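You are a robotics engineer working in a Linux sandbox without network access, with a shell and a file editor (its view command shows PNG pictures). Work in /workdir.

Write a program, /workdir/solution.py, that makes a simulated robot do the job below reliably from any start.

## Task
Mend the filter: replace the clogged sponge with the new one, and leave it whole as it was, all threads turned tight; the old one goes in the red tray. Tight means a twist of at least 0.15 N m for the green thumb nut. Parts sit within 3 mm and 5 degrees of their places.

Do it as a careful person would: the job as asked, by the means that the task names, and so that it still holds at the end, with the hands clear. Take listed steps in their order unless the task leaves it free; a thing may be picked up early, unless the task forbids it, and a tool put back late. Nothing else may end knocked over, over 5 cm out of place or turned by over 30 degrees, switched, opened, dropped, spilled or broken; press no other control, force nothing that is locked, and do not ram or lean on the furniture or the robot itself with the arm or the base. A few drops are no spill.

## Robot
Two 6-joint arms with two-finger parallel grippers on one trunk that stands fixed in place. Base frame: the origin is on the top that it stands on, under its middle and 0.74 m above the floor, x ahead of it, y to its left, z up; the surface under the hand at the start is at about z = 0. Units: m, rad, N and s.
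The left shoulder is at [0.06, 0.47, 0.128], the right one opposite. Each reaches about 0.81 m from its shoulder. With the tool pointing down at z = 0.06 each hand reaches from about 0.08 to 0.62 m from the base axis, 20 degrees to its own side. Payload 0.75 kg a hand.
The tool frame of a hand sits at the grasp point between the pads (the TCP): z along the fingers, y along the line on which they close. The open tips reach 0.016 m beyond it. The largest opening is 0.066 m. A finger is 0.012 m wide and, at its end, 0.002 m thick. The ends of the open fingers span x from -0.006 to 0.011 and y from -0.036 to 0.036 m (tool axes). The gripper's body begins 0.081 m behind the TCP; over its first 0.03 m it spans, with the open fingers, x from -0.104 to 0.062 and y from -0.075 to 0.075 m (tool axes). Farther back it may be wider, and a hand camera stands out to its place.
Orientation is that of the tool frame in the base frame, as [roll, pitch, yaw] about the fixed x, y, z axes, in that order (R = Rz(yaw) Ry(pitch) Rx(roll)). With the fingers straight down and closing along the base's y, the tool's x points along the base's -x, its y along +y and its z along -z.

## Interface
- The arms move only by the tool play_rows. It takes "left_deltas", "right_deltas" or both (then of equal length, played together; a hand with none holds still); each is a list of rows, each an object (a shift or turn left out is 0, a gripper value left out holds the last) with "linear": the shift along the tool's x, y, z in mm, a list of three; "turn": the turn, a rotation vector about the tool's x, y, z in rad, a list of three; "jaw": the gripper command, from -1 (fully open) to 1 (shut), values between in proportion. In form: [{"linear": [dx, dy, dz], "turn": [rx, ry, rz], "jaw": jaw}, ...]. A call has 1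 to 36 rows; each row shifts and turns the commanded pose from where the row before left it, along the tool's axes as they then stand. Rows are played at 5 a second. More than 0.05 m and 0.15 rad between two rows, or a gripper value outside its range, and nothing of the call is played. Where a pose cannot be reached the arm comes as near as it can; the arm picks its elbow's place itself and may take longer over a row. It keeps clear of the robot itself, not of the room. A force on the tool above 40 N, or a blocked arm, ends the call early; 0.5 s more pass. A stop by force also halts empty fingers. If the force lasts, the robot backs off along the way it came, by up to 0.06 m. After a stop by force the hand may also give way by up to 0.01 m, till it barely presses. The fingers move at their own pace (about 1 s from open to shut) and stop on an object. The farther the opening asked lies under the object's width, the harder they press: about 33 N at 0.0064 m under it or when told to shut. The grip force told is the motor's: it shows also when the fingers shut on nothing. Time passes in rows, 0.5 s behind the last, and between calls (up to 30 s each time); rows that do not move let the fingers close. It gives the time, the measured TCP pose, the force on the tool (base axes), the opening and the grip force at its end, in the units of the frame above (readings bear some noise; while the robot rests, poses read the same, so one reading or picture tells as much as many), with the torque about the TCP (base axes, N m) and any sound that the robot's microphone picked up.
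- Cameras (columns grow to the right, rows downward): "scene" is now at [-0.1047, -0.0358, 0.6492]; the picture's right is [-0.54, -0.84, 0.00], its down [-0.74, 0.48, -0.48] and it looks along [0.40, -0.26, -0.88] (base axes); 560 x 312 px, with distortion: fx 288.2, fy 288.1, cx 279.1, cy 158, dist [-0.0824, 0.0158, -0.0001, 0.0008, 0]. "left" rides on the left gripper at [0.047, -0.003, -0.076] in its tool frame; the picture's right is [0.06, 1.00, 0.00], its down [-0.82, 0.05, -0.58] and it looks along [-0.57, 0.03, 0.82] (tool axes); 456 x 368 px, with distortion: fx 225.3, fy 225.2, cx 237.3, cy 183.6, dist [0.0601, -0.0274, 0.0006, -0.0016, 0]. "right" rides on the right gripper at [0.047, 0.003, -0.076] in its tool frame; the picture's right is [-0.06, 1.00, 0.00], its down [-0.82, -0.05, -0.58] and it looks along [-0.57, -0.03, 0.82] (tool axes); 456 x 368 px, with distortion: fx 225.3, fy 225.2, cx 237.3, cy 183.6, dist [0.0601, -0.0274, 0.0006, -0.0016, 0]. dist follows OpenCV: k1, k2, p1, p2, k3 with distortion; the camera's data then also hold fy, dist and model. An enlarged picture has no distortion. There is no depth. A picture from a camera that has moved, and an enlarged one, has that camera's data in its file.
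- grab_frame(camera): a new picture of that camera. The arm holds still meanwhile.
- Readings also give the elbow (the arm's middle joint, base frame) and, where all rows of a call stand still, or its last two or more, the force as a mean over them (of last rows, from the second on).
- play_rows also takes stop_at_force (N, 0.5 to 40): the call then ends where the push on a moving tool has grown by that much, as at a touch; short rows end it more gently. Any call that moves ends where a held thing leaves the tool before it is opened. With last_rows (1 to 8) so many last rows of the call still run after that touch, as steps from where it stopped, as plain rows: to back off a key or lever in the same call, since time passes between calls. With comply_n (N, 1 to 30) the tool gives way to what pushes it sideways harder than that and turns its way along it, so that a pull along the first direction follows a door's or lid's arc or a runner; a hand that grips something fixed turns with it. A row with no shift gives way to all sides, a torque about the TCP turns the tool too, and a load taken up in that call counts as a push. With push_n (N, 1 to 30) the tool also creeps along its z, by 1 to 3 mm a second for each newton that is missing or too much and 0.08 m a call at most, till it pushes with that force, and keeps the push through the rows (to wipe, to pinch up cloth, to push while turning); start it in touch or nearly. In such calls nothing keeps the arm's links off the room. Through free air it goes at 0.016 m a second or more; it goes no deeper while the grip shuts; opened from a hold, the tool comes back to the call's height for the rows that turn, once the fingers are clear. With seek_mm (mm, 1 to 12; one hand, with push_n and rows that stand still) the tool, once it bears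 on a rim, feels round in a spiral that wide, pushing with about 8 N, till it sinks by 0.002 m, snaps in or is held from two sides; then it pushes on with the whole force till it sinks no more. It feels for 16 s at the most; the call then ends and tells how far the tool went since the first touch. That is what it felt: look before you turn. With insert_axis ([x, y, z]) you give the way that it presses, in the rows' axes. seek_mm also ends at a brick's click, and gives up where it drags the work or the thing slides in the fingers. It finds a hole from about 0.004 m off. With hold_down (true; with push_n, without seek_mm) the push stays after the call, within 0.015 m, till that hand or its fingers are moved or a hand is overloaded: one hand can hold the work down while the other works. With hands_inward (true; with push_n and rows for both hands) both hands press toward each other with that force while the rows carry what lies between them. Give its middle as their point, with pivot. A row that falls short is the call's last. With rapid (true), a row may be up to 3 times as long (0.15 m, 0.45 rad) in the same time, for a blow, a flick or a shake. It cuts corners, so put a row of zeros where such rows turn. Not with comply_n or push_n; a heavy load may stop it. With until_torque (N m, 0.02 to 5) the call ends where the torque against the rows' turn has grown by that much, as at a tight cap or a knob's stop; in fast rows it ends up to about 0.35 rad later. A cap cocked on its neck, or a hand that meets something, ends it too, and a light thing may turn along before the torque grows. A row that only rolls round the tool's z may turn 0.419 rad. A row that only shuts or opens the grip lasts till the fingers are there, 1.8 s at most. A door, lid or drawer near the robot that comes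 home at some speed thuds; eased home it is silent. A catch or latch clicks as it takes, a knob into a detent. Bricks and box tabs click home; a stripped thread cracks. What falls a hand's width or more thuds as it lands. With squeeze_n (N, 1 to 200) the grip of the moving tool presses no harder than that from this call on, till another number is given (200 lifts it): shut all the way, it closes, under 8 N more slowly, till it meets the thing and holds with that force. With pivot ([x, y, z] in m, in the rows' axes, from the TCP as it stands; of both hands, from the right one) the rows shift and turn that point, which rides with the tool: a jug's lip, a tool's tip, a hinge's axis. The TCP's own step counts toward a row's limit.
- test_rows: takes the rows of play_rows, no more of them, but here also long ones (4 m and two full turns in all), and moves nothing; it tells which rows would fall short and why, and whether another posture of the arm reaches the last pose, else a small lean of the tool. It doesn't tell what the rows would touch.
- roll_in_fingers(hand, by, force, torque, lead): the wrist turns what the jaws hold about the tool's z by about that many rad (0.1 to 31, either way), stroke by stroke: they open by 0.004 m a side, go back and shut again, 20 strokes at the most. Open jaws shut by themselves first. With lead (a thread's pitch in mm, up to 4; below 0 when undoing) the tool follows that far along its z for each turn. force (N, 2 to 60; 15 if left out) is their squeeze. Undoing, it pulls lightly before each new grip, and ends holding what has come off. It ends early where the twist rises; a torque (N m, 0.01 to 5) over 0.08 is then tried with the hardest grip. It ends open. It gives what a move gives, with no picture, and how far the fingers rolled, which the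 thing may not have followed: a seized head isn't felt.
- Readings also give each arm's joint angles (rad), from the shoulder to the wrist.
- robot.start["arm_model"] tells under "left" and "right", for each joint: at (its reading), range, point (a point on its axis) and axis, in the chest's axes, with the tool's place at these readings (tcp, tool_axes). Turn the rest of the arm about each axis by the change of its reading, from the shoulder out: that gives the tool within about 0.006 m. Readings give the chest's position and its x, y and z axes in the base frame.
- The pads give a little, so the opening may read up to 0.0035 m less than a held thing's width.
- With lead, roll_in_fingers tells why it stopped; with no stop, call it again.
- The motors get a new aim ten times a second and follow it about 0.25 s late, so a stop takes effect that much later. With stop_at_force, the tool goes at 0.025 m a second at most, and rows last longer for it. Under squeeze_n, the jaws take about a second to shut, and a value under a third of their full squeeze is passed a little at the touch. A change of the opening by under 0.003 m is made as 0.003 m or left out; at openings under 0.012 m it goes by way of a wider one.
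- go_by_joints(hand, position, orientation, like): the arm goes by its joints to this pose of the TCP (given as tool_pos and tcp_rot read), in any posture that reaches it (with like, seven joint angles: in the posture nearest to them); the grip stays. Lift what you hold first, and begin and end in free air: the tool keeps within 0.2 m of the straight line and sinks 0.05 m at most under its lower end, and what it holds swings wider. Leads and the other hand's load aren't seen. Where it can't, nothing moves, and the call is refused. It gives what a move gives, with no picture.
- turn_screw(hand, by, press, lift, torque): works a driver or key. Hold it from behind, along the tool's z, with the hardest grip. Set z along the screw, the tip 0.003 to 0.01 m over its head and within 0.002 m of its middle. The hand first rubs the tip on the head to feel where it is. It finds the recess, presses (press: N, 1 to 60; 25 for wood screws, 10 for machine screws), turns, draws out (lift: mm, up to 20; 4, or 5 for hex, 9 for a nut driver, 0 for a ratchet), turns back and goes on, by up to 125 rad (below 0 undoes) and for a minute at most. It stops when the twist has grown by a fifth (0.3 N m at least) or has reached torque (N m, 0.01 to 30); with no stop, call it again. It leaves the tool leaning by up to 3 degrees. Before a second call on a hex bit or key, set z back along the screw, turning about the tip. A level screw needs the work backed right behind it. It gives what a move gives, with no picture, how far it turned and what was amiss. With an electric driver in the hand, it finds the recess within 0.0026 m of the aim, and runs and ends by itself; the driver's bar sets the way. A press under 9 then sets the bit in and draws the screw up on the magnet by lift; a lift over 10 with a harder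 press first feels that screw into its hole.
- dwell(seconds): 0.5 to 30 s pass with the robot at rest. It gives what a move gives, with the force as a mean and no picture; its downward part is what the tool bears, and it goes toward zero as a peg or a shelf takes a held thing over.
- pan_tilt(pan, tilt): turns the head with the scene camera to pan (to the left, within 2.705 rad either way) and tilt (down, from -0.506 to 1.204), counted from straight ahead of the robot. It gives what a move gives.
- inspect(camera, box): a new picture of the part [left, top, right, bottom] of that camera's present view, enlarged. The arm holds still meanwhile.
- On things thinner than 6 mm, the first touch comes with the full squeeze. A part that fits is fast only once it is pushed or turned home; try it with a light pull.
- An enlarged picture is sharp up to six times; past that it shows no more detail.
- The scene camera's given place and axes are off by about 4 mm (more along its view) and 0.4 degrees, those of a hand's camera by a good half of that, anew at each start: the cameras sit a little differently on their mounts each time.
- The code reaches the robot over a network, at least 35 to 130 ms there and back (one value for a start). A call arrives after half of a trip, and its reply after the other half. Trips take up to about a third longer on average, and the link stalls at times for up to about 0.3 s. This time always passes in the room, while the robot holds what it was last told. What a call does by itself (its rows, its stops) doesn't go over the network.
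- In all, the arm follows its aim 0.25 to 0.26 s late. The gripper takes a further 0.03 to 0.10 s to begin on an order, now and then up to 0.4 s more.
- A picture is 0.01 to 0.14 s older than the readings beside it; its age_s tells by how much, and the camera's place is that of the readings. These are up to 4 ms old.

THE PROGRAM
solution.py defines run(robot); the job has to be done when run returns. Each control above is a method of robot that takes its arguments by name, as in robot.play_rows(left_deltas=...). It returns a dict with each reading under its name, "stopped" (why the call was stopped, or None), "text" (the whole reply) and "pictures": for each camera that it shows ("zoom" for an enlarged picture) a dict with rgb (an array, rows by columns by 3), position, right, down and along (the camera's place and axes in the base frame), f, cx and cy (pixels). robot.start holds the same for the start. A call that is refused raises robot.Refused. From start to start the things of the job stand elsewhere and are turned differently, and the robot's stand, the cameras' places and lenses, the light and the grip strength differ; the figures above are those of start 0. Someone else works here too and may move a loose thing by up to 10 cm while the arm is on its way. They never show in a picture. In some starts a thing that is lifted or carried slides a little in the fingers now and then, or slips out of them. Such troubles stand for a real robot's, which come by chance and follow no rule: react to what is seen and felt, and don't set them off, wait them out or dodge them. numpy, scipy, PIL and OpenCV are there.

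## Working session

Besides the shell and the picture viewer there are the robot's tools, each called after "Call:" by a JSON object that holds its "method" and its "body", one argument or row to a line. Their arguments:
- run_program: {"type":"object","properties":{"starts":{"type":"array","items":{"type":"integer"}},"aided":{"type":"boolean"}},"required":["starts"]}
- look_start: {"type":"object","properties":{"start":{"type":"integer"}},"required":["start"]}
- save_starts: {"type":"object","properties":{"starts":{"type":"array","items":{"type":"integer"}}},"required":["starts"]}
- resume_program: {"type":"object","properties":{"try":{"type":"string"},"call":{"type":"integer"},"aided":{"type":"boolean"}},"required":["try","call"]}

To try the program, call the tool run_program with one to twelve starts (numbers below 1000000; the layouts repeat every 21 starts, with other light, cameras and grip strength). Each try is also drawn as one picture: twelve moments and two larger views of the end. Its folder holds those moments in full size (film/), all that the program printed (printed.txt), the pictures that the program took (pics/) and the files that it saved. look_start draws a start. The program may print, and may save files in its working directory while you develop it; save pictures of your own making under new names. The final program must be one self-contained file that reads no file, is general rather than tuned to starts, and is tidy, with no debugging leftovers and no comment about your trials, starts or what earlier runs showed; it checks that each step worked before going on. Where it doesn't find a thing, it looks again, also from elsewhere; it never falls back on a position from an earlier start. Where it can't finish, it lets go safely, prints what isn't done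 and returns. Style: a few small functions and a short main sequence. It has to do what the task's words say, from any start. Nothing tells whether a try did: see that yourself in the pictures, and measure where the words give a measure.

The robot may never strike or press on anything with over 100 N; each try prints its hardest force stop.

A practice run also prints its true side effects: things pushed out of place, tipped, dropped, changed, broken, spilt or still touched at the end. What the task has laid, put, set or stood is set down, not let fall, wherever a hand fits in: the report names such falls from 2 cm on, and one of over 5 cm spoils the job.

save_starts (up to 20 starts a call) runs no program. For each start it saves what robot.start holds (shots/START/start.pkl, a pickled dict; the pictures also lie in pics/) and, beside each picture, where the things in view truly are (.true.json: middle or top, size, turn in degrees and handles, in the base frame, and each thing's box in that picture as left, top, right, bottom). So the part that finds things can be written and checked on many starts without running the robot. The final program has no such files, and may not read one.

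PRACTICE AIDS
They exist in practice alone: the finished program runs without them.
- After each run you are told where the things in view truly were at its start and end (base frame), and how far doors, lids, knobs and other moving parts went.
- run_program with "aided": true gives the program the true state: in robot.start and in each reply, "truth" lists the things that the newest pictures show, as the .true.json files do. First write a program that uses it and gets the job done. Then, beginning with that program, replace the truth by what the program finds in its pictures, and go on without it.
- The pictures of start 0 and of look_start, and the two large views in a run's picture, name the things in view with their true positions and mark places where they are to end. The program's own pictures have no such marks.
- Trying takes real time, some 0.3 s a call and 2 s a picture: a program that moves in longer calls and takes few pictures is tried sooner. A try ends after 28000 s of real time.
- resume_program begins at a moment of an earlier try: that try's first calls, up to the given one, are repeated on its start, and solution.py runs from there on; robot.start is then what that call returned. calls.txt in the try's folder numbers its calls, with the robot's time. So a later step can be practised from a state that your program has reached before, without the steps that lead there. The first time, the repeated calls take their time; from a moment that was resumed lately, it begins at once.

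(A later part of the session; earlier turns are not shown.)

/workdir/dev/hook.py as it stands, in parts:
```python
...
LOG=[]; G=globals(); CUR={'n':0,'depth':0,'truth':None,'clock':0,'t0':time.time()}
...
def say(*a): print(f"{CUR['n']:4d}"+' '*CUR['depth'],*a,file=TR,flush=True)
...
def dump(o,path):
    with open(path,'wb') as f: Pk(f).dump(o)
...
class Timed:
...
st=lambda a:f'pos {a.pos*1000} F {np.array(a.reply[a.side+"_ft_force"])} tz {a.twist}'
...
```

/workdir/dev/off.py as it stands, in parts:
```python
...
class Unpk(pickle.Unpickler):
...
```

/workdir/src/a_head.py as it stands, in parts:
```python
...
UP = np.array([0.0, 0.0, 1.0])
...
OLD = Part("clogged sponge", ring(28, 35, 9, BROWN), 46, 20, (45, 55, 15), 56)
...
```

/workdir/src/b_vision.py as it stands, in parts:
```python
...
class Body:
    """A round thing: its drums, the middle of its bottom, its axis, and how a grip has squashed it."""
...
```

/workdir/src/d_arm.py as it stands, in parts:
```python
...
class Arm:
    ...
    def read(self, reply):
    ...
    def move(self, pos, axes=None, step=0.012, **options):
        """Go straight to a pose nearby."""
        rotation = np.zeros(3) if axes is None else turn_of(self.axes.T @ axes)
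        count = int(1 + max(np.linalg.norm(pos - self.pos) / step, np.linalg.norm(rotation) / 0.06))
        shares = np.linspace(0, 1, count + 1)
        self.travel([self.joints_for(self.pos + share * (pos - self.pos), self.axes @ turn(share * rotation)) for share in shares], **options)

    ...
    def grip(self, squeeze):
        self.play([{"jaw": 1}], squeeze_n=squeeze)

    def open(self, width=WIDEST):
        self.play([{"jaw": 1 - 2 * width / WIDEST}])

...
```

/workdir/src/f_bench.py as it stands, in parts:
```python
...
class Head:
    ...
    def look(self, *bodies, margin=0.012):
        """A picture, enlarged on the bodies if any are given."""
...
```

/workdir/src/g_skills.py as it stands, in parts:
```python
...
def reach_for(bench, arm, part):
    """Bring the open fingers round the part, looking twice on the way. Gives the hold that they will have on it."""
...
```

```bash
cd /workdir; cat src/f_bench.py src/c_scene.py
```

```text
# ---------------------------------------------------------------- the bench

SEEN = 0.45  # a fit with a lower score has not found its thing
MAST = np.vstack([balls(np.linspace([0, 0, 0.02], [-0.17, 0, 0.6], 25), 0.035), frame_of_balls([0, 0], 0, (-0.03, 0.03), (-0.03, 0.03), 0, 0.015)])
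ARM_BASE = np.vstack([balls(Body(drums((100, 0, 25, DARK), (55, 25, 130, DARK)), [0, 0, 0]).skin()),
                      balls(np.linspace([-0.08, 0, 0.02], [-0.17, 0, 0.02], 5), 0.045)])


class Head:
    """The camera on the head."""

    def __init__(self, robot):
        self.robot, self.whole = robot, None

    def look(self, *bodies, margin=0.012):
        """A picture, enlarged on the bodies if any are given."""
        if not bodies:
            self.whole = View(self.robot.grab_frame(camera="scene")["pictures"]["scene"])
            return self.whole
        box = frame_around(self.whole, np.vstack([body.skin(margin) for body in bodies]))
        return View(self.robot.inspect(camera="scene", box=box)["pictures"]["zoom"])


class Bench:
    """The robot's head and arms, the working arm first, and what they have seen on the table."""

    def __init__(self, robot):
        self.robot, self.head = robot, Head(robot)
        self.arms = [Arm(robot, "right"), Arm(robot, "left")]
        self.fixed = np.vstack([MAST] + [ARM_BASE + np.r_[arm.shoulder[:2], 0, 0] for arm in self.arms])
        self.place = self.tray = self.spots = None
        self.stacked = {part: part.seat for part in (OLD, WHITE, CARBON, COVER, NUT, PIPE)}
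        self.loose = {}

    def shape(self, parts):
        return STAND + [drum for part in parts for drum in part.raised(self.stacked[part])]

    def filter(self):
        return Body(self.shape(self.stacked), self.place)

    def foot_of(self, part):
        return self.place + self.stacked[part] * UP if part in self.stacked else self.loose[part].foot

    def furniture(self, but=None, bare_rod=False):
        """Balls that cover all that is on the table, but for one loose part or for the parts on the rod."""
        bodies = [body for part, body in self.loose.items() if part is not but]
        if self.place is not None:
            bodies.append(Body(STAND, self.place) if bare_rod else self.filter())
        rim = [frame_of_balls(*self.tray, *np.outer(TRAY_SIZE, [-0.48, 0.48]), 0.022, 0.008)] if self.tray else []
        return np.vstack([self.fixed] + rim + [balls(body.skin()) for body in bodies])

    def obstacles(self, arm, but=None, bare_rod=False):
        return np.vstack([self.furniture(but, bare_rod)] + [other.balls(other.q, other.load) for other in self.arms if other is not arm])

    def screens(self):
        return [arm.fingers() for arm in self.arms] + [arm.carried() for arm in self.arms if arm.load]

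    def go(self, arm, pos, axes):
        """Take the arm to a pose by a way that is clear."""
        arm.travel(needed(free_path(arm, arm.joints_for(pos, axes), self.obstacles(arm)), f"the {arm.side} arm has no free way"))

    def rest(self, *arms):
        """Take the arms out of the way."""
        for arm in arms:
            pos = arm.shoulder + [0.2, 0, 0.25]
            if np.linalg.norm(arm.pos - pos) > 0.03:
                self.go(arm, pos, DOWNWARD)


# ---------------------------------------------------------------- finding things

IN_VIEW = np.array([-0.078, 0, 0.104])  # a point in the middle of a hand camera's view, in the tool's axes


def cameras(bench):
    """Cameras that look at the table, from one place after another."""
    bench.rest(*bench.arms)
    for pan, tilt in ((-0.3, 1.1), (0.4, 1.1), (-0.9, 1.0)):
        bench.robot.pan_tilt(pan=pan, tilt=tilt)
        yield bench.head
    for arm in bench.arms:
        side = np.sign(arm.shoulder[1])
        for pos, heading in (([0.3, 0.25 * side, 0.34], -2.3 * side), ([0.15, 0.25 * side, 0.34], -0.9 * side)):
            bench.go(arm, np.array(pos), turn([0, 0, heading]) @ DOWNWARD)
            yield arm
        bench.rest(arm)


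def seek(bench, name, finder):
    """What the finder sees with the first camera that shows it."""
    for camera in cameras(bench):
        found = finder(camera)
        if found is not None:
            return found
    raise Trouble(f"the {name} is nowhere to be seen")


def search(bench, camera, shape, rough=1.0):
    """A body of this shape standing where the camera shows one on the table, or None."""
    screens = bench.screens() + ([] if bench.place is None else [bench.filter()])
    places = likely_places(camera.look(), Body(shape, [0, 0, 0]), screens, bench.furniture())
    for _, guess in sorted(places, key=lambda place: -place[0])[:3]:
        found = fit(camera.look(guess, margin=0.025), guess, screens, reach=0.012, height=0.004, lean=0.5, rough=rough)
        if found.score > SEEN:
            return Body(shape, found.middle() * [1, 1, 0])
    return None


def find_filter(bench):
    bench.place = None
    bench.place = seek(bench, "filter", lambda camera: search(bench, camera, bench.shape(bench.stacked))).foot
    bench.spots = bare_spots(bench.head.whole)


def find_part(bench, part):
    """Find a part anew, be it on the rod or on the table."""
    def on_rod_or_table(camera):
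        stand = bench.filter()
        if part.seat <= max([GRAVEL_TOP] + [height + other.height for other, height in bench.stacked.items()]) + 5 * MM:
            camera.look()
            height = height_on_rod(camera.look(stand, margin=0.03), stand, part, bench.screens(), np.arange(part.seat, ROD_TOP, 3 * MM))
            if height is not None:
                return Body(part.shape, stand.at(height))
        return search(bench, camera, part.shape, part.rough)

    body = seek(bench, part.name, on_rod_or_table)
    if body.foot[2] > 0:
        bench.stacked[part] = body.foot[2]
    else:
        bench.loose[part] = body


def height_on_rod(view, stand, part, screens, heights):
    """How high the part sits straight on the rod, near one of these heights; None if it is not seen so."""
    screens = screens + [stand]
    tried = [Body(part.shape, stand.at(height), stand.axis) for height in heights]
    guess = max(tried, key=lambda body: agreement(view, body, screens, np.zeros((1, 3)), blur=1.0)[0])
    seen = fit(view, guess, screens, reach=0.003, lean=1.5, rough=part.rough)
    if seen.score < SEEN or angle(seen.axis, stand.axis) > 5:
        return None
    return np.linalg.lstsq(np.column_stack([stand.axis, view.eye - seen.middle()]), seen.foot - stand.foot, rcond=None)[0][0]


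def see_filter(bench, view):
    """The stand as the picture shows it. The discs lie loosely on the rod, so they only help to find it."""
    whole = fit(view, bench.filter(), bench.screens(), reach=0.008, height=0.002, lean=1)
    if whole.score < SEEN:
        raise Trouble("the filter is not seen where it stood")
    discs = [Body(part.shape, whole.at(height), whole.axis) for part, height in bench.stacked.items() if part not in (NUT, PIPE)]
    core = Body(bench.shape([part for part in bench.stacked if part is PIPE]), whole.foot, whole.axis)
    nut = [Body(NUT.shape, whole.at(bench.stacked[NUT]), whole.axis)] if NUT in bench.stacked else []
    stand = fit(view, core, bench.screens() + discs + nut, reach=0.002, lean=0.5)
    bench.place = stand.at(0.1) * [1, 1, 0]
    return stand


def see_part(bench, arm, part):
    """The part, on the rod or on the table, as the hand's camera shows it."""
    if part in bench.stacked:
        stand = see_filter(bench, arm.look(bench.filter()))
        return Body(part.shape, stand.at(bench.stacked[part]), stand.axis)
    guess = bench.loose[part]
    seen = fit(arm.look(guess, margin=0.022), guess, bench.screens() + [bench.filter()], reach=0.014, height=0.003, lean=1, rough=part.rough)
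    if seen.score < SEEN:
        raise Trouble(f"the {part.name} is not seen where it stood")
    bench.loose[part] = Body(part.shape, np.r_[seen.foot[:2], guess.foot[2]])
    return Body(part.shape, seen.foot)


def see_load(arm, view):
    """Find how the part lies in the fingers now."""
    seen = fit(view, arm.carried(), [arm.fingers()], reach=0.007, lean=4, rough=arm.part.rough)
    if not grips(arm, arm.part) or seen.score < SEEN:
        raise Trouble(f"the {arm.part.name} is not seen in the fingers")
    arm.load = seen.moved(-arm.pos, arm.axes.T, about=arm.pos)


def see_seat(bench, arm, part):
    """Measure how high the topmost part sits. Gives the stand."""
    view = arm.look(bench.filter())
    stand = see_filter(bench, view)
    below = Body(bench.shape([other for other in bench.stacked if other is not part]), stand.foot, stand.axis)
    height = height_on_rod(view, below, part, bench.screens(), bench.stacked[part] + np.arange(-3, 7, 1.5) * MM)
    bench.stacked[part] = needed(height, f"the {part.name} is not seen straight on the rod")
    return stand


def survey(bench, arm):
    """Look at the filter from places far apart, to learn how the arm's readings and its camera are off."""
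    obstacles = bench.obstacles(arm)
    poses = [pose_for(held(IN_VIEW, 0.1, lean), bench.place, heading) for lean in (5, 25, 45, 62) for heading in HEADINGS]
    stations = [q for q in (arm.joints_for(*pose) for pose in poses) if arm.reaches(q) and room(arm, q, obstacles).min() > 0.03]
    stations = sorted(stations, key=strain)[:max(12, len(stations) * 2 // 3)]
    arm.anchor = bench.place[:2]
    arm.doubt[6:, 6:] += np.eye(2) * (MM if bench.arms[0].surveyed else 4 * MM) ** 2
    visited, sights = [], 0
    while stations and len(visited) < 5:
        visited.append(stations.pop(cdist(stations, visited).min(1).argmax() if visited else 0))
        bench.go(arm, *arm.chain(visited[-1])[:2])
        if not arm.calibrated:
            arm.calibrate()
        guess, reach = Body(bench.shape(bench.stacked), np.r_[arm.anchor, 0]), 0.025 if sights < 2 else 0.015
        seen = fit(arm.look(guess, margin=reach), guess, bench.screens(), reach=reach, lean=5)
        if seen.score < SEEN and not sights:
            break
        if seen.score > SEEN:
            arm.learn(seen)
            sights += 1
    if sights < 2 or not arm.calibrated:
        raise Trouble(f"the {arm.side} hand gets no good sight of the filter")
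    bench.place, arm.surveyed = np.r_[arm.anchor, 0], True


# ---------------------------------------------------------------- the table from above

CELL = 0.0025
TABLE = np.stack(np.meshgrid(np.arange(-0.1, 0.6, CELL), np.arange(-0.7, 0.7, CELL), indexing="ij"), -1)
TRAY_SIZE, TRAY_FLOOR = np.array([0.12, 0.15]), 0.004


def plan(view, height=0.0):
    """The picture laid onto the table's cells, as log colours relative to the table's own; zero where it shows none."""
    points = np.dstack([TABLE, np.full(TABLE.shape[:2], height)]).reshape(-1, 3)
    colours = np.log(pick(view.blurred(0.7), view.project(points).reshape(TABLE.shape)) + 12)
    shown = view.shows(points).reshape(TABLE.shape[:2])
    middle = shown & (np.linalg.norm(TABLE - [0.22, 0], axis=2) < 0.28)
    return (colours - np.median(colours[middle], 0)) * shown[..., None]


def bare_spots(view):
    """Places where the picture shows nothing but table all around."""
    colours = plan(view)
    relief = np.linalg.norm(colours - cv2.blur(colours, (7, 7)), axis=2)
    bare = colours.any(2) & (np.linalg.norm(colours, axis=2) < 0.6) & (cv2.blur(relief, (7, 7)) < 0.07)
    wide = cv2.distanceTransform(np.pad(bare, 1).astype(np.uint8), cv2.DIST_L2, 5)[1:-1, 1:-1] * CELL > 0.04
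    spots = TABLE[::6, ::6][wide[::6, ::6]]
    return np.column_stack([spots, np.zeros(len(spots))])


def balls(points, radius=0.0):
    return np.column_stack([points, np.full(len(points), radius)])


def frame_of_balls(middle, yaw, xs, ys, z, radius):
    """Balls along the sides of a level rectangle that is turned about the upright."""
    corners = np.array([(xs[0], ys[0], z), (xs[0], ys[1], z), (xs[1], ys[1], z), (xs[1], ys[0], z)])
    sides = [np.linspace(a, b, int(np.linalg.norm(a - b) / 0.025) + 1, endpoint=False) for a, b in zip(corners, np.roll(corners, 1, 0))]
    return balls(np.vstack(sides) @ turn([0, 0, yaw]).T + np.r_[middle[:2], 0], radius)


def find_leaflet(view):
    """Balls that cover the standing leaflet, found by its long bright lower edge with print behind it; None if not seen."""
    light, best = plan(view).mean(2), (0.03, None, None)
    for yaw in range(-60, 61, 2):
        warp = cv2.getRotationMatrix2D((light.shape[1] / 2, light.shape[0] / 2), yaw, 1) + [[0, 0, 50], [0, 0, 200]]
        image = cv2.warpAffine(light, warp, (light.shape[1] + 100, light.shape[0] + 400))
        edge = cv2.blur(np.clip((np.roll(image, -2, 0) - np.roll(image, 2, 0)) / 0.06, -1, 1), (168, 1))
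        inked = cv2.blur((np.abs(image - cv2.blur(image, (15, 15))) > 0.12).astype(np.float32), (152, 30))
        score = edge * np.clip(np.roll(inked, -22, 0) - np.roll(inked, 17, 0), 0, 1)
        row, column = np.unravel_index(score.argmax(), score.shape)
        if score.max() > best[0]:
            best = score.max(), TABLE[0, 0] + CELL * (cv2.invertAffineTransform(warp) @ [column, row, 1])[::-1], -np.radians(yaw)
    if best[1] is None:
        return None
    return np.vstack([frame_of_balls(*best[1:], (0.35 * z + 0.008, 0.19 - 0.25 * z), (-0.215, 0.215), z, 0.015) for z in np.arange(0.01, 0.27, 0.028)])


def find_tray(view):
    """The middle and yaw of the red tray, or None if it is not seen whole."""
    redness, yellowness = np.moveaxis(-np.diff(plan(view, 0.022)), -1, 0)
    red = (redness > 0.6) & (yellowness < 0.55 * redness)
    outlines = cv2.findContours(cv2.morphologyEx(red.astype(np.uint8), cv2.MORPH_OPEN, np.ones((3, 3))), cv2.RETR_EXTERNAL, cv2.CHAIN_APPROX_NONE)[0]
    pieces = [outline for outline in outlines if cv2.contourArea(outline) * CELL ** 2 > 0.001]
    if not pieces:
        return None
    corners = TABLE[0, 0] + CELL * cv2.boxPoints(cv2.minAreaRect(np.vstack(pieces)))[:, ::-1]
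    short, long = sorted(np.diff(corners[:3], axis=0), key=np.linalg.norm)
    if np.abs(np.linalg.norm([short, long], axis=1) - TRAY_SIZE).max() > 0.02:
        return None
    return np.r_[corners.mean(0), TRAY_FLOOR], np.arctan2(short[1], short[0])


def likely_places(view, body, screens, taken):
    """The body at the places on the table where it matches the picture best, with how well; none is near a taken point."""
    shifts, found = np.pad(square(0.04, 0.004), ((0, 0), (0, 1))), []
    for x, y in TABLE[22::33, 22::33].reshape(-1, 2):
        tried = body.moved(np.array([x, y, 0]) - body.middle() * [1, 1, 0])
        if view.shows(tried.middle()[None])[0]:
            scores = agreement(view, tried, screens, shifts, blur=1.5)
            scores[cdist(tried.middle()[:2] + shifts[:, :2], taken[:, :2]).min(1) < 0.012] = 0
            found.append((scores.max(), tried.moved(shifts[scores.argmax()])))
    return found
```

```bash
cd /workdir; cat src/g_skills.py src/h_main.py; cat dev/hook.py dev/mk.sh dev/off.py dev/show.py
```

```text
# ---------------------------------------------------------------- taking and putting down

def holds_for(part):
    """The ways to hold a part, the best first. The nut lies on the wrist's axis."""
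    return [held(PAD * [part is not NUT, 1, 1], part.pinch, lean, part.shape) for lean in part.leans]


def on_rod(foot):
    return foot[2] > 0.03


def above(foot):
    """The place over a foot where a part is clear of the rod and of its neighbours."""
    return np.r_[foot[:2], ROD_TOP + 0.035 if on_rod(foot) else 0.065]


def way_to(bench, arm, part, foot, holds=None):
    """The hold and heading with which the arm takes or puts a part there once the other arm has made way, or None."""
    return best_way(arm, holds or holds_for(part), [foot, above(foot)], bench.furniture(part, on_rod(foot)))


def grips(arm, part):
    return arm.squeeze > 0.8 and arm.opening > 0.04 if part in SPONGES else abs(arm.opening - part.width) < 6 * MM


def pinch(arm, part):
    """Close on a part: on a sponge only so far that it keeps its shape."""
    if part in SPONGES:
        arm.open(0.049)
    else:
        arm.grip(25 if part.width > 0.03 else 33)
    if not grips(arm, part):
        raise Trouble(f"the fingers did not close on the {part.name}")


def reach_for(bench, arm, part):
    """Bring the open fingers round the part, looking twice on the way. Gives the hold that they will have on it."""
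    foot = bench.foot_of(part)
    hold, heading = needed(best_way(arm, holds_for(part), [foot, above(foot)], bench.obstacles(arm, part, on_rod(foot))), f"the way to the {part.name} is barred")
    bench.go(arm, *pose_for(hold, above(foot), heading))
    seen = see_part(bench, arm, part)
    arm.move(*pose_for(hold, seen.at(part.height - part.pinch + 0.018), heading, seen.axis))
    seen = see_part(bench, arm, part)
    arm.settle(*pose_for(hold, seen.foot, heading, seen.axis), within=1.2 * MM)
    return hold


def lift(bench, arm, part, hold):
    """Raise the pinched part clear, and see that it came along."""
    foot = bench.foot_of(part)
    (bench.stacked if part in bench.stacked else bench.loose).pop(part)
    arm.part, arm.load = part, Body(part.shape, hold.foot, hold.axis)
    if part in SPONGES:
        arm.load.squash = np.diag([1, min(1, (arm.opening + 2 * MM) / part.width), 1])
    arm.move(arm.pos + (above(foot)[2] - arm.carried().foot[2]) * UP, step=0.007)
    see_load(arm, arm.look(arm.carried()))


def take(bench, part, arms):
    """Take a part with the first of these arms that reaches it."""
    foot = bench.foot_of(part)
    arm = needed(next((arm for arm in arms if way_to(bench, arm, part, foot)), None), f"no hand reaches the {part.name}")
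    helper = next(other for other in bench.arms if other is not arm)
    if part is PIPE and on_rod(foot):
        take_pipe(bench, arm, helper)
        return arm
    bench.rest(helper)
    if part is NUT and on_rod(foot):
        unscrew(bench, arm)
    hold = reach_for(bench, arm, part)
    pinch(arm, part)
    if part is NUT and on_rod(foot):
        ease_off(bench, arm)
    lift(bench, arm, part, hold)
    return arm


def lower(arm, foot, heading, up=UP):
    """Lower the load until it rests on this foot."""
    pos, axes = pose_for(arm.load, foot, heading, up)
    arm.move(pos + 0.007 * up, axes, step=0.005, free=False, stop_at_force=16)
    arm.move(pos - 0.002 * up, axes, step=0.003, free=False)


def let_go(arm, width=WIDEST):
    if arm.bearing > 12:
        arm.bear(6)
    arm.open(width)
    arm.part = arm.load = None


def withdraw(bench, arm):
    """Draw the hand clear, opening it first unless it carries something."""
    if not (arm.load and grips(arm, arm.part)):
        let_go(arm)
    if arm.axes[2, 2] > -0.5:
        return arm.move(arm.pos - 0.07 * arm.axes[:, 2])
    at_filter = bench.place is not None and np.linalg.norm((arm.pos - bench.place)[:2]) < 0.05
    top = bench.filter().skin()[:, 2].max() if at_filter else 0.05
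    lowest = min(z - radius for *_, z, radius in arm.balls(arm.q, arm.load))
    if lowest < top + 0.015:
        arm.move(arm.pos + (top + 0.02 - lowest) * UP)


def set_down(bench, arm, foot, heading):
    """Stand the load on the table or in the tray."""
    part = arm.part
    bench.go(arm, *pose_for(arm.load, above(foot), heading))
    see_load(arm, arm.look(arm.carried()))
    arm.move(*pose_for(arm.load, foot + 0.025 * UP, heading))
    lower(arm, foot, heading)
    let_go(arm)
    bench.loose[part] = Body(part.shape, foot)
    arm.move(arm.pos + 0.06 * UP)
    see_part(bench, arm, part)


def slip_on(bench, arm, foot, heading):
    """Thread the load onto the rod and make it fast."""
    part = arm.part
    bench.go(arm, *pose_for(arm.load, above(foot), heading))
    for gap in (0.018, 0.004):
        view = arm.look(bench.filter(), arm.carried())
        see_load(arm, view)
        stand = see_filter(bench, view)
        arm.settle(*pose_for(arm.load, stand.at(ROD_TOP + gap), heading, stand.axis), within=0.7 * MM)
    height = {NUT: THREAD_TOP, PIPE: ROD_TOP - 4 * MM}.get(part, part.seat)
    lower(arm, stand.at(height), heading, stand.axis)
    if part is PIPE:
        arm.bear(32)
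    let_go(arm, NUT_CLEAR if part is NUT else WIDEST)
    bench.stacked[part] = THREAD_TOP if part is NUT else part.seat
    if part is NUT:
        screw_down(bench, arm)
    arm.move(arm.pos + (part.height - part.pinch + 0.02) * UP)
    see_seat(bench, arm, part)
    if bench.stacked[part] > part.seat + 3 * MM:
        raise Trouble(f"the {part.name} does not sit all the way down")
    bench.stacked[part] = part.seat
    withdraw(bench, arm)


# ---------------------------------------------------------------- the pipe and the nut

NUT_LEVEL, NUT_CLEAR = 0.163, 0.048  # the tool's height and the fingers' opening between strokes
SWING = 2.7  # how far the wrist rolls either way
TIGHT = 0.3  # N m as read, the wrist's friction included


def steady(bench, arm):
    """Grip the filter from the side."""
    holds = [held(PAD, WHITE.seat + WHITE.height / 2, lean) for lean in (75, 85, 65)]
    hold, heading = needed(best_way(arm, holds, [bench.place], bench.furniture(bare_rod=True), back=0.07), "no hand can hold the filter down")
    pos, axes = pose_for(hold, bench.place, heading)
    bench.go(arm, pos - 0.07 * axes[:, 2], axes)
    for back in (0.04, 0):
        stand = see_filter(bench, arm.look(bench.filter()))
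        pos, axes = pose_for(hold, stand.foot, heading, stand.axis)
        arm.settle(pos - back * axes[:, 2], axes, within=1.2 * MM)
    pinch(arm, WHITE)


def pull_off(arm, helper):
    """Pull the pipe up while the helper bears down a little harder."""
    start = arm.pos[2] - helper.pos[2]
    for _ in range(25):
        if helper.bearing < 6 - arm.bearing:
            helper.bear(min(30, 12 - arm.bearing))
        arm.nudge(0.004)
        helper.read(arm.reply)
        if arm.pos[2] - helper.pos[2] > start + 0.014:
            return
        if arm.bearing < -35:
            break
    arm.bear(0)
    raise Trouble("the outlet pipe does not come off")


def take_pipe(bench, arm, helper):
    bench.rest(arm)
    steady(bench, helper)
    hold = reach_for(bench, arm, PIPE)
    pinch(arm, PIPE)
    pull_off(arm, helper)
    lift(bench, arm, PIPE, hold)
    withdraw(bench, helper)
    bench.rest(helper)


def centre(bench, arm, roll):
    """Roll the open hand to this angle and set it round the nut, on the rod's axis."""
    if angle(arm.axes[:, 2], -UP) > 3:
        arm.move(np.r_[arm.pos[:2] + arm.axes[:2, 2] * PAD[2], NUT_LEVEL + 0.005], swing(arm.axes[:, 2], -UP) @ arm.axes)
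    arm.roll(roll - arm.q[5])
    stand = see_seat(bench, arm, NUT)
    arm.settle(stand.at(NUT_LEVEL), swing(arm.axes[:, 2], -stand.axis) @ arm.axes, within=0.8 * MM)


def stroke(arm, by, force, **options):
    """Pinch the nut, turn it while bearing down, and let it go. Tells whether it turned all the way."""
    pinch(arm, NUT)
    level = arm.aim[0][2]
    arm.bear(force)
    turned = arm.roll(by, **options)
    arm.nudge(level - arm.aim[0][2])
    arm.open(NUT_CLEAR)
    return turned


def unscrew(bench, arm):
    """Turn the nut to the top of its thread."""
    reach_for(bench, arm, NUT)
    arm.open(NUT_CLEAR)
    for count in range(2 + int((THREAD_TOP - bench.stacked[NUT]) / PITCH * np.pi / SWING)):
        centre(bench, arm, SWING)
        stroke(arm, -2 * SWING, 6 if count else 16)
    bench.stacked[NUT] = THREAD_TOP
    arm.open()
    withdraw(bench, arm)


def ease_off(bench, arm):
    """Raise the nut a little and see that the filter stays on the table."""
    start, rest = arm.pos, Body(bench.shape([part for part in bench.stacked if part is not NUT]), bench.place)
    arm.move(start + 0.012 * UP, step=0.004)
    nut = Body(NUT.shape, rest.at(THREAD_TOP + 0.012))
    seen = fit(arm.look(rest), rest.moved(0.005 * UP), bench.screens() + [nut], reach=0.008, lean=1)
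    if seen.score < SEEN or seen.foot[2] > 0.006:
        arm.move(start, step=0.004)
        raise Trouble("the thumb nut is still on its thread")


def screw_down(bench, arm):
    """Run the nut down its thread, then turn it tight in small steps."""
    for _ in range(14):
        centre(bench, arm, -SWING)
        if not stroke(arm, 2 * SWING, 10, until_torque=0.1) and bench.stacked[NUT] < NUT.seat + 3 * MM:
            break
    else:
        raise Trouble("the thumb nut does not run down its thread")
    centre(bench, arm, -1.0)
    pinch(arm, NUT)
    arm.bear(18)
    for _ in range(30):
        arm.roll(0.015)
        if arm.twist > TIGHT:
            arm.roll(-0.015)
            return let_go(arm)
    let_go(arm)
    raise Trouble("the thumb nut does not get tight")


# ---------------------------------------------------------------- the job

def aside(bench, arm, part):
    """Bare spots of the table, roomy ones near the filter and in easy reach first."""
    things = bench.furniture(part)
    gaps = (cdist(bench.spots + 0.02 * UP, things[:, :3]) - things[:, 3]).min(1)
    reach = np.linalg.norm((bench.spots - arm.shoulder)[:, :2], axis=1)
    cost = np.linalg.norm(bench.spots - bench.place, axis=1) + 6 * np.maximum(0, 0.08 - gaps) + 2 * np.maximum(0, np.abs(reach - 0.36) - 0.13)
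    return [bench.spots[k] for k in np.argsort(cost) if gaps[k] > 0.045][:300]


def tray(bench, arm, part):
    """Spots in the tray, from its middle outward."""
    middle, yaw = bench.tray
    return [middle + turn([0, 0, yaw]) @ [x, y, 0.003] for x, y in sorted(square(1, 1) * [0.015, 0.028], key=np.linalg.norm)]


def rod(bench, arm, part):
    """The part's seat on the rod."""
    return [bench.place + part.seat * UP]


def first_way(bench, arm, part, feet, holds=None):
    """The first of these feet that the arm reaches, and its heading there; None if there is none."""
    ways = ((foot, way_to(bench, arm, part, foot, holds)) for foot in feet)
    return next(((foot, way[1]) for foot, way in ways if way), None)


def bring(bench, part, goal):
    """Bring a part to its goal; where one grip will not do, by way of a spot on the table."""
    able = [arm for arm in bench.arms[:2 if goal is tray else 1] if first_way(bench, arm, part, goal(bench, arm, part))]
    if not able:
        raise Trouble(f"no hand reaches the place for the {part.name}")
    for _ in range(3):
        arm = next((arm for arm in bench.arms if arm.load), None) or take(bench, part, able + bench.arms)
        way = arm in able and first_way(bench, arm, part, goal(bench, arm, part), [arm.load])
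        if way:
            return (slip_on if goal is rod else set_down)(bench, arm, *way)
        shared = (spot for spot in aside(bench, able[0], part) if way_to(bench, able[0], part, spot, holds_for(part)[:2]))
        way = first_way(bench, arm, part, shared, [arm.load])
        if not way:
            break
        set_down(bench, arm, *way)
    raise Trouble(f"the {part.name} cannot be handed on to its place")


def check_tray(bench):
    bench.tray = middle, yaw = seek(bench, "red tray", lambda camera: find_tray(camera.look()))
    if (np.abs((bench.loose[OLD].foot - middle) @ turn([0, 0, yaw]))[:2] > TRAY_SIZE / 2 - 0.015).any():
        raise Trouble("the clogged sponge is not in the tray")


def regroup(bench, part):
    """Draw back and see anew where the things are."""
    for arm in bench.arms:
        withdraw(bench, arm)
    bench.rest(*bench.arms)
    bench.stacked.pop(part, None)
    bench.loose.pop(part, None)
    find_filter(bench)
    if not any(arm.load for arm in bench.arms):
        find_part(bench, part)


def persist(bench, part, goal):
    """Do one step, and after a mishap try it again."""
    for tries_left in range(4, -1, -1):
        try:
            for arm, other in itertools.permutations(bench.arms):
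                if not arm.surveyed:
                    bench.rest(other)
                    survey(bench, arm)
            bring(bench, part, goal)
            if goal is tray:
                check_tray(bench)
            return
        except Trouble as trouble:
            if not tries_left:
                raise
            print(f"Trying again: {trouble}.")
            regroup(bench, part)


def nut_room(bench, arm):
    """How well the arm can turn the nut from above."""
    joints = [arm.joints_for(bench.place + height * UP, turn([0, 0, heading]) @ DOWNWARD) for height in (NUT_LEVEL, 0.2) for heading in HEADINGS[::3]]
    if not all(arm.reaches(q * [1, 1, 1, 1, 1, 0]) for q in joints):
        return -1.0
    reach = np.linalg.norm((bench.place - arm.shoulder)[:2])
    return min(0.015, min(room(arm, q, bench.furniture(bare_rod=True)).min() for q in joints)) - 0.02 * abs(reach - 0.3)


def look_round(bench):
    """Find the leaflet, the tray, the filter and the new sponge, and choose the arm that works."""
    for arm in bench.arms:
        arm.travel(between(arm, [arm.q, arm.q - [0, 0.2, 0, 0, 0, 0]]))
    bench.fixed = np.vstack([bench.fixed, seek(bench, "leaflet", lambda camera: find_leaflet(camera.look()))])
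    bench.tray = seek(bench, "red tray", lambda camera: find_tray(camera.look()))
    find_filter(bench)
    bench.loose[NEW] = seek(bench, NEW.name, lambda camera: search(bench, camera, NEW.shape))
    bench.arms = sorted(bench.arms, key=lambda arm: -nut_room(bench, arm))


def leave(bench):
    """Put down what is still held and take the hands away."""
    for arm in bench.arms:
        try:
            withdraw(bench, arm)
            way = arm.load and first_way(bench, arm, arm.part, aside(bench, arm, arm.part), [arm.load])
            if way:
                set_down(bench, arm, *way)
            bench.rest(arm)
        except (Trouble, bench.robot.Refused) as trouble:
            print(f"The {arm.side} hand could not be cleared: {trouble}.")


STEPS = ([(part, aside) for part in (PIPE, NUT, COVER, CARBON, WHITE)] + [(OLD, tray)]
         + [(part, rod) for part in (NEW, WHITE, CARBON, COVER, NUT, PIPE)])
WORDS = {aside: "take off the {}", tray: "put the {} in the tray", rod: "fit the {}"}


def run(robot):
    bench, steps = Bench(robot), list(STEPS)
    try:
        look_round(bench)
        while steps:
            persist(bench, *steps[0])
            steps.pop(0)
    except (Trouble, robot.Refused) as trouble:
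        print(f"Stopped: {trouble}. Not done: " + ", ".join(WORDS[goal].format(part.name) for part, goal in steps) + ".")
    leave(bench)

# ======== dev hook
import pickle, time, traceback, io
np.set_printoptions(precision=1, suppress=True, linewidth=200)
LOG=[]; G=globals(); CUR={'n':0,'depth':0,'truth':None,'clock':0,'t0':time.time()}
TR=open('trace.txt','w')
def say(*a): print(f"{CUR['n']:4d}"+' '*CUR['depth'],*a,file=TR,flush=True)
class Pk(pickle.Pickler):
    def persistent_id(s,o):
        if isinstance(o,type) and G.get(o.__name__) is o: return o.__name__
        if isinstance(o,Part): return next(k for k in ('OLD','NEW','WHITE','CARBON','COVER','NUT','PIPE') if G[k] is o)
        if isinstance(o,Timed): return 'ROBOT'
class Unpk(pickle.Unpickler):
    def persistent_load(s,k): return G[k]
def dump(o,path):
    with open(path,'wb') as f: Pk(f).dump(o)
STD = ('clock','left_','right_','chest','head pan','right joints','left joints','stops so far','hardest press')
class Timed:
    def __init__(s,r): s.r=r; s.start=r.start; s.Refused=r.Refused; s.f=open('times.txt','w')
    def __getattr__(s,name):
        def call(**k):
            t=time.time(); CUR['n']+=1; r=getattr(s.r,name)(**k); c=r.get('clock',CUR['clock'])
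            s.f.write(f"{CUR['n']} {name} real {time.time()-t:.1f} sim {c-CUR['clock']:.1f} at {c}\n"); s.f.flush(); CUR['clock']=c
            if r.get('truth'): CUR['truth']=r['truth']
            if name=='play_rows':
                x=[l[:150] for l in r['text'].split('\n') if not l.startswith(STD)]
                if x: say('>>',x)
            return r
        return call
_vi=View.__init__
def _vi2(s,*a,**k): _vi(s,*a,**k); s.call=CUR['n']
View.__init__=_vi2
_fit=fit
def fit(view, guess, screens=(), **kw):
    b=_fit(view,guess,screens,**kw); who=traceback.extract_stack()[-2].name
    LOG.append(dict(tag=f'{who} {b.score:.2f}',view={k:v for k,v in view.__dict__.items() if k not in ('rgb','blurs')},guess=guess.moved(np.zeros(3)),body=b,screens=list(screens),kw=kw))
    say(f'fit#{len(LOG)-1} {who} {b.score:.2f} moved {(b.middle()-guess.middle())*1000} lean {np.degrees(b.axis[:2])} foot {b.foot*1000}')
    return b
def short(x):
    if isinstance(x,Part): return x.name
    if isinstance(x,Arm): return x.side
    if isinstance(x,np.ndarray) and x.shape==(3,): return str(x*1000)
    if isinstance(x,(float,int,str)): return f'{x:.3g}' if isinstance(x,float) else str(x)
    return getattr(x,'__name__','')
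def truth_line(*names):
    if CUR['truth']: say('TRUTH',' '.join(f"{t['name'].split()[-2][:3]}{t['name'].split()[-1][:3]}{[round(c*1000) for c in t['centre']]}y{t['yaw']:.0f}t{t['tilt']}" for t in CUR['truth'] if 'centre' in t and any(n in t['name'] for n in names))); CUR['truth']=None
KEY={'thumb nut':'nut','outlet pipe':'pipe','cover':'cover','orange basket':'orange','white basket':'white','new sponge':'new','clogged sponge':'clogged'}
def wrap(name,after=None,owner=None):
    f=getattr(owner,name) if owner else G[name]
    def g(*a,**k):
        if after is None: say(name,*filter(None,map(short,a)),f"t={CUR['clock']:.0f}/{time.time()-CUR['t0']:.0f}")
        CUR['depth']+=1
        try: r=f(*a,**k)
        except Trouble as e:
            if not hasattr(e,'told'): e.told=1; say('!!TROUBLE',name,e)
            raise
        finally: CUR['depth']-=1
        if after: after(r,*a)
        return r
    setattr(owner,name,g) if owner else G.__setitem__(name,g)
for n in 'look_round survey take steady pull_off unscrew ease_off lift set_down slip_on screw_down regroup find_part check_tray leave'.split(): wrap(n)
st=lambda a:f'pos {a.pos*1000} F {np.array(a.reply[a.side+"_ft_force"])} tz {a.twist}'
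wrap('pinch',lambda r,a,p:say('pinch',a.opening,a.squeeze,st(a)))
wrap('lower',lambda r,a,foot,*x:say('lowered',(a.carried().foot-foot)*1000,st(a)))
wrap('see_load',lambda r,a,v:(say('load',a.load.foot*1000,np.degrees(a.load.axis[:2]),a.opening,a.squeeze),truth_line(KEY[a.part.name],'stand')))
wrap('see_seat',lambda r,b,a,p:(say(f'seat {b.stacked[p]*1000:.1f}'),truth_line(KEY[p.name],'stand')))
wrap('see_part',lambda r,b,a,p:truth_line(KEY[p.name],'stand'))
wrap('settle',lambda r,a,pos,*x:say('settled',(a.pos-pos)*1000),Arm)
wrap('bear',lambda r,a,f:say('bear',f,st(a)),Arm)
wrap('roll',lambda r,a,by,*x:(abs(by)<.3 or a.opening<.04) and say(f'roll {by:.3f} {r} q {a.q[5]:.3f}',st(a)),Arm)
wrap('learn',lambda r,a,s:say('learnt',a.anchor*1000,np.degrees(a.offsets)),Arm)
wrap('nudge',lambda r,a,d:CUR.get('verbose') and say('nudge',a.side,round(d*1000,1),st(a)),Arm)
_persist=persist
def persist(bench,part,goal):
    k=STEPS.index((part,goal)); whole,bench.head.whole=bench.head.whole,None; dump((k,bench),f"state{CUR['n']}.pkl"); bench.head.whole=whole
    say('==== STEP',k,part.name,goal.__name__); CUR['verbose']=part is PIPE; dump(LOG,'log.pkl'); _persist(bench,part,goal)
RESUME=None; STOP=None
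_run=run
def run(robot):
    robot=G['ROBOT']=Timed(robot)
    try:
        if RESUME is None and STOP is None: return _run(robot)
        if RESUME:
            k,bench=Unpk(open(RESUME,'rb')).load(); CUR['n']=int(RESUME.split('state')[-1][:-4])
        else: k,bench=0,Bench(robot); look_round(bench)
        for step in STEPS[k:STOP]: persist(bench,*step)
        if STOP is None: leave(bench)
    finally:
        say('END',f"t={CUR['clock']:.0f}/{time.time()-CUR['t0']:.0f}"); dump(LOG,'log.pkl')
#!/bin/bash
# mk.sh [extra files]: development build; mk.sh final: the program alone
cd /workdir
if [ "$1" = final ]; then cat src/[a-y]_*.py > solution.py; else cat src/[a-y]_*.py dev/hook.py "$@" > solution.py; fi
python3 -m py_compile solution.py && wc -l solution.py
import pickle,json,sys,glob,time
sys.path.insert(0,'/workdir/dev')
from mont import montage
exec(''.join(open(f).read() for f in sorted(glob.glob('/workdir/src/[a-y]_*.py'))))
np.set_printoptions(precision=2,suppress=True,linewidth=200)
class Unpk(pickle.Unpickler):
    def persistent_load(s,k): return globals().get(k)
def folder(run): return sorted(glob.glob(f'/workdir/runs/{run}*' if '_' not in run else f'/workdir/runs/{run.split("_")[0]}_start{run.split("_")[1]}'))[0]
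def log(run,_c={}):
    if run not in _c: _c[run]=Unpk(open(folder(run)+'/log.pkl','rb')).load()
    return _c[run]
def picture_of(run,call):
    calls=[int(l.split()[0]) for l in open(folder(run)+'/times.txt') if l.split()[1] in ('grab_frame','inspect')]
    pics=sorted(glob.glob(folder(run)+'/pics/*.png'),key=lambda p:int(p.split('/')[-1].split('_')[0]))
    return pics[calls.index(call)-len(calls)]
def entry(run,i):
    e=log(run)[i]; v=View.__new__(View); v.__dict__.update(e['view']); v.blurs={}
    v.rgb=cv2.imread(picture_of(run,v.call))[...,::-1].astype(np.float32)
    return v,e['guess'],e['screens'],e['body'],e['kw']
def overlay(view, body, screens=(),g=1):
    im=(255*(view.rgb/255)**g).astype(np.uint8).copy()
    P,N,D=visible_outline(view,body,screens)
    for u in view.project(P) if len(P) else []: cv2.circle(im,tuple((u*16).astype(int)),12,(255,0,255),-1,cv2.LINE_AA,4)
    return im
# show.py RUN "indices" [cols] [scale]
exec(open('/workdir/dev/off.py').read())
run=sys.argv[1]; idx=list(eval(sys.argv[2])); ims=[]
for i in idx:
    v,g,s,b,kw=entry(run,i); ims.append(overlay(v,b,s,.8))
montage(ims,int(sys.argv[3]) if len(sys.argv)>3 else 4,'/workdir/pics/m.png',[f"{i} {log(run)[i]['tag']}" for i in idx],float(sys.argv[4]) if len(sys.argv)>4 else .8)
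```

```bash
cd /workdir; grep -n "STEP 5" -A60 runs/020_start11/trace.txt | cut -c1-210; ls runs | tail -30 | tr '\n' ' '; ls dev pics | tr '\n' ' '
```

```text
281: 294 ==== STEP 5 clogged sponge tray
282- 294 take clogged sponge t=453/701
283- 297   fit#85 see_filter 0.77 moved [2.4 1.2 0.9] lean [-0.1  0. ] foot [ 185.2 -132.5    0.9]
284- 297   fit#86 see_filter 0.79 moved [0.2 0.  0.2] lean [-0.1  0.1] foot [ 185.4 -132.5    1.1]
285- 297  TRUTH filsta[184, -133, 86]y-110t0 clospo[184, -134, 64]y-110t0
286- 299   fit#87 see_filter 0.68 moved [-1.1 -0.  -0.4] lean [ 0.6 -0.3] foot [ 183.3 -131.9   -0.4]
287- 299   fit#88 see_filter 0.53 moved [-1.9  1.2 -0.3] lean [ 0.8 -0.6] foot [ 180.9 -130.3   -0.7]
288- 299  TRUTH filsta[184, -133, 86]y-110t0 clospo[184, -134, 64]y-110t0
289- 300  settled [-0.1  0.7 -1. ]
290- 301   >> ['stopped in row 1 (right hand): the held thing left the tool; the commanded pose is now the measured one']
291- 301  pinch 0.0482 29.6 pos [ 187.2 -130.1   73.3] F [-0.7 -2.4  0.7] tz -0.18
292- 301  lift right clogged sponge t=474/713
293- 303    fit#89 see_load 0.34 moved [ 2.9  1.4 -7. ] lean [-0.8 -0.7] foot [ 183.7 -131.1  203.7]
294- 303    !!TROUBLE see_load the clogged sponge is not seen in the fingers
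295- 303 regroup clogged sponge t=480/720
296- 309  fit#90 search 0.67 moved [-1.8 -1.8  1.7] lean [-0.3  0.4] foot [ 181.2 -136.5    1.7]
297- 309 set_down right [134.  164.7   7. ] 0.873 t=493/733
298- 312   fit#91 see_load 0.34 moved [-0.7 -1.   2.1] lean [1.5 0.9] foot [131.7 162.6  66.6]
299- 312   !!TROUBLE see_load the clogged sponge is not seen in the fingers
300- 312 regroup clogged sponge t=509/745
301- 319  fit#92 search 0.67 moved [-1.7 -1.9  1.6] lean [-0.3  0.4] foot [ 181.3 -136.5    1.6]
302- 319 set_down right [134.  164.7   7. ] 0.873 t=526/760
303- 322   fit#93 see_load 0.27 moved [ 0.3 -1.2  2.5] lean [-0.2  0.6] foot [137.6 161.9  63.4]
304- 322   !!TROUBLE see_load the clogged sponge is not seen in the fingers
305- 322 regroup clogged sponge t=542/771
306- 329  fit#94 search 0.67 moved [-1.7 -1.8  1.7] lean [-0.3  0.4] foot [ 181.2 -136.5    1.7]
307- 329 set_down right [134.  164.7   7. ] 0.873 t=558/785
308- 332   fit#95 see_load 0.32 moved [-0.1 -1.8  2.2] lean [2.1 0.8] foot [132.9 158.5  67.6]
309- 332   !!TROUBLE see_load the clogged sponge is not seen in the fingers
310- 332 regroup clogged sponge t=574/796
311- 338  fit#96 search 0.67 moved [-1.7 -1.9  1.6] lean [-0.2  0.4] foot [ 181.2 -136.5    1.6]
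312- 338 set_down right [134.  164.7   7. ] 0.873 t=590/811
313- 341   fit#97 see_load 0.30 moved [ 0.9 -0.3  0.8] lean [2.7 2.6] foot [135.5 159.4  61.9]
314- 341   !!TROUBLE see_load the clogged sponge is not seen in the fingers
315- 341 leave t=606/822
316- 342  set_down right [ -10. -160.    0.] 6.11 t=607/823
317- 346    fit#98 see_load 0.43 moved [-5.2  1.4 -3.2] lean [ 0.9 -1.7] foot [ -14.5 -156.6   61.7]
318- 346    !!TROUBLE see_load the clogged sponge is not seen in the fingers
319- 347 END t=627/839
002_start1 003_start1 004_start1 005_start1 006_start1 007_start1 008_start1 009_start1 009_start13 010_start1 011_start1 011_start17 011_start9 012_start1 013_start1 014_start1 015_start1 016_start1 017_start1 018_start1 019_start1 020_start11 020_start7 dev: c_arm_old.py e0.py e1.py e2.py e3.py e4.py fake.py hook.py lib0.py mk.sh mont.py off.py old show.py t1.py t10.py t11.py t2.py t3.py t4.py t5.py t6.py t7.py t8.py t9.py vis0.py x0.py x1.py  pics: m.png mont0.png mont1.png z.png 
```

```bash
cd /workdir; python3 dev/show.py 020_11 "[87,88,89,91,93,98]" 3 1.0; sed -n 295,306p runs/020_start11/calls.txt | cut -c1-250; ls runs/020_start11 runs/020_start11/film
```

```text
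295 461.3 s play_rows
296 466.9 s play_rows
297 467.0 s inspect
298 470.2 s play_rows
299 470.2 s inspect
300 472.3 s play_rows
301 474.3 s play_rows
302 480.1 s play_rows
303 480.1 s inspect
304 480.9 s play_rows
305 488.8 s play_rows
306 491.7 s play_rows
runs/020_start11:
calls.txt
film
film.png
log.pkl
pics
printed.txt
solution.py
state113.pkl
state14.pkl
state236.pkl
state257.pkl
state277.pkl
state294.pkl
times.txt
trace.txt

runs/020_start11/film:
00_0s.png
01_21s.png
02_56s.png
03_99s.png
04_130s.png
05_184s.png
06_228s.png
07_317s.png
08_401s.png
09_526s.png
10_589s.png
11_627s.png
```

View /workdir/pics/m.png

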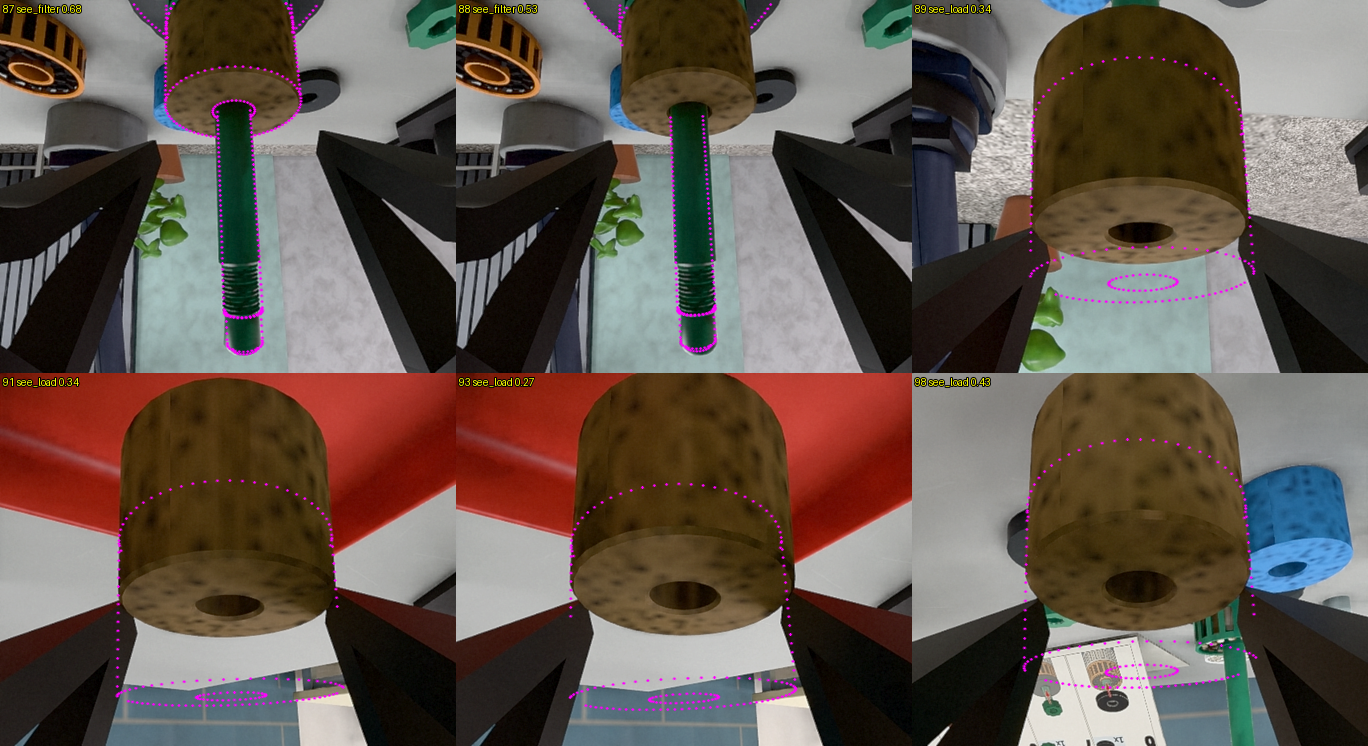

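```bash
cd /workdir; cat > dev/x2.py <<'EOF'

def run(robot):
    robot=G['ROBOT']=Timed(robot)
    k,bench=Unpk(open('/workdir/runs/020_start11/state294.pkl','rb')).load(); CUR['n']=294
    arm=bench.arms[0]
    hold=reach_for(bench,arm,OLD)
    def tell(tag):
        say(tag,arm.opening,arm.squeeze,st(arm))
    def dw(n=3):
        for _ in range(n):
            arm.read(robot.dwell(seconds=0.5)); tell('  dwell')
    def snap():
        arm.look(Body(OLD.shape,arm.pos-0.025*UP),margin=0.02); 
        say([ (t['name'],t['centre'],t.get('size'),t['tilt']) for t in CUR['truth'] if 'clogged' in t['name']])
    for sq in (2,4,6):
        arm.grip(sq); tell(f'grip {sq}'); dw(); snap(); arm.open(); tell('open')
    arm.open(0.052); tell('pos 52'); dw(4); snap(); arm.open()
    arm.grip(3); tell('grip 3'); dw(2)
    for _ in range(4):
        arm.move(arm.pos+0.035*UP,step=0.007); tell('up'); snap()
    dump(LOG,'log.pkl')
EOF
dev/mk.sh dev/x2.py
```

```text
1388 solution.py
```

Call:
{"method": "resume_program", "body": {
  "try": "020_start11",
  "call": 294,
  "aided": true
}}

```text
start 11: the program ran to its end; ended at 512 s after 43 calls; force stops 0; side effects: tower sponge old is still touched; picture: runs/021_start11/film.png
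truly, at the start (base frame, m): filter stand middle [0.171, -0.148, 0.086], turned -150.0 degrees; green gravel basket middle [0.171, -0.148, 0.033], turned -150.0 degrees; new sponge middle [0.087, -0.107, 0.018], turned -118.0 degrees; white ring basket middle [0.171, -0.148, 0.094], turned -150.0 degrees; orange carbon basket middle [0.171, -0.148, 0.12], turned -150.0 degrees; filter cover middle [0.171, -0.148, 0.138], turned -150.0 degrees; green thumb nut middle [0.171, -0.148, 0.15], turned -150.0 degrees; outlet pipe middle [0.171, -0.148, 0.186], turned -150.0 degrees; clogged sponge middle [0.171, -0.148, 0.063], turned -150.0 degrees; tower scrap top [0.136, 0.169, 0.004], turned -74.0 degrees; leaflet middle [0.401, -0.412, 0.133], turned -79.0 degrees
truly, at the end (base frame, m): filter stand middle [0.181, -0.132, 0.086], turned -106.0 degrees; green gravel basket middle [0.181, -0.132, 0.033], turned -106.0 degrees; new sponge middle [0.087, -0.107, 0.018], turned -118.0 degrees; white ring basket middle [0.321, -0.131, 0.013], turned 160.0 degrees; orange carbon basket middle [0.126, -0.012, 0.013], turned -99.0 degrees; filter cover middle [0.082, -0.218, 0.005], turned -88.0 degrees; green thumb nut middle [0.17, -0.267, 0.007], turned 39.0 degrees; outlet pipe middle [0.246, -0.041, 0.025], turned -127.0 degrees; clogged sponge middle [0.183, -0.131, 0.198], turned -101.0 degrees; tower scrap top [0.136, 0.169, 0.004], turned -74.0 degrees; red tray middle [0.136, 0.169, 0.015], turned -74.0 degrees; leaflet middle [0.401, -0.412, 0.133], turned -79.0 degrees
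```

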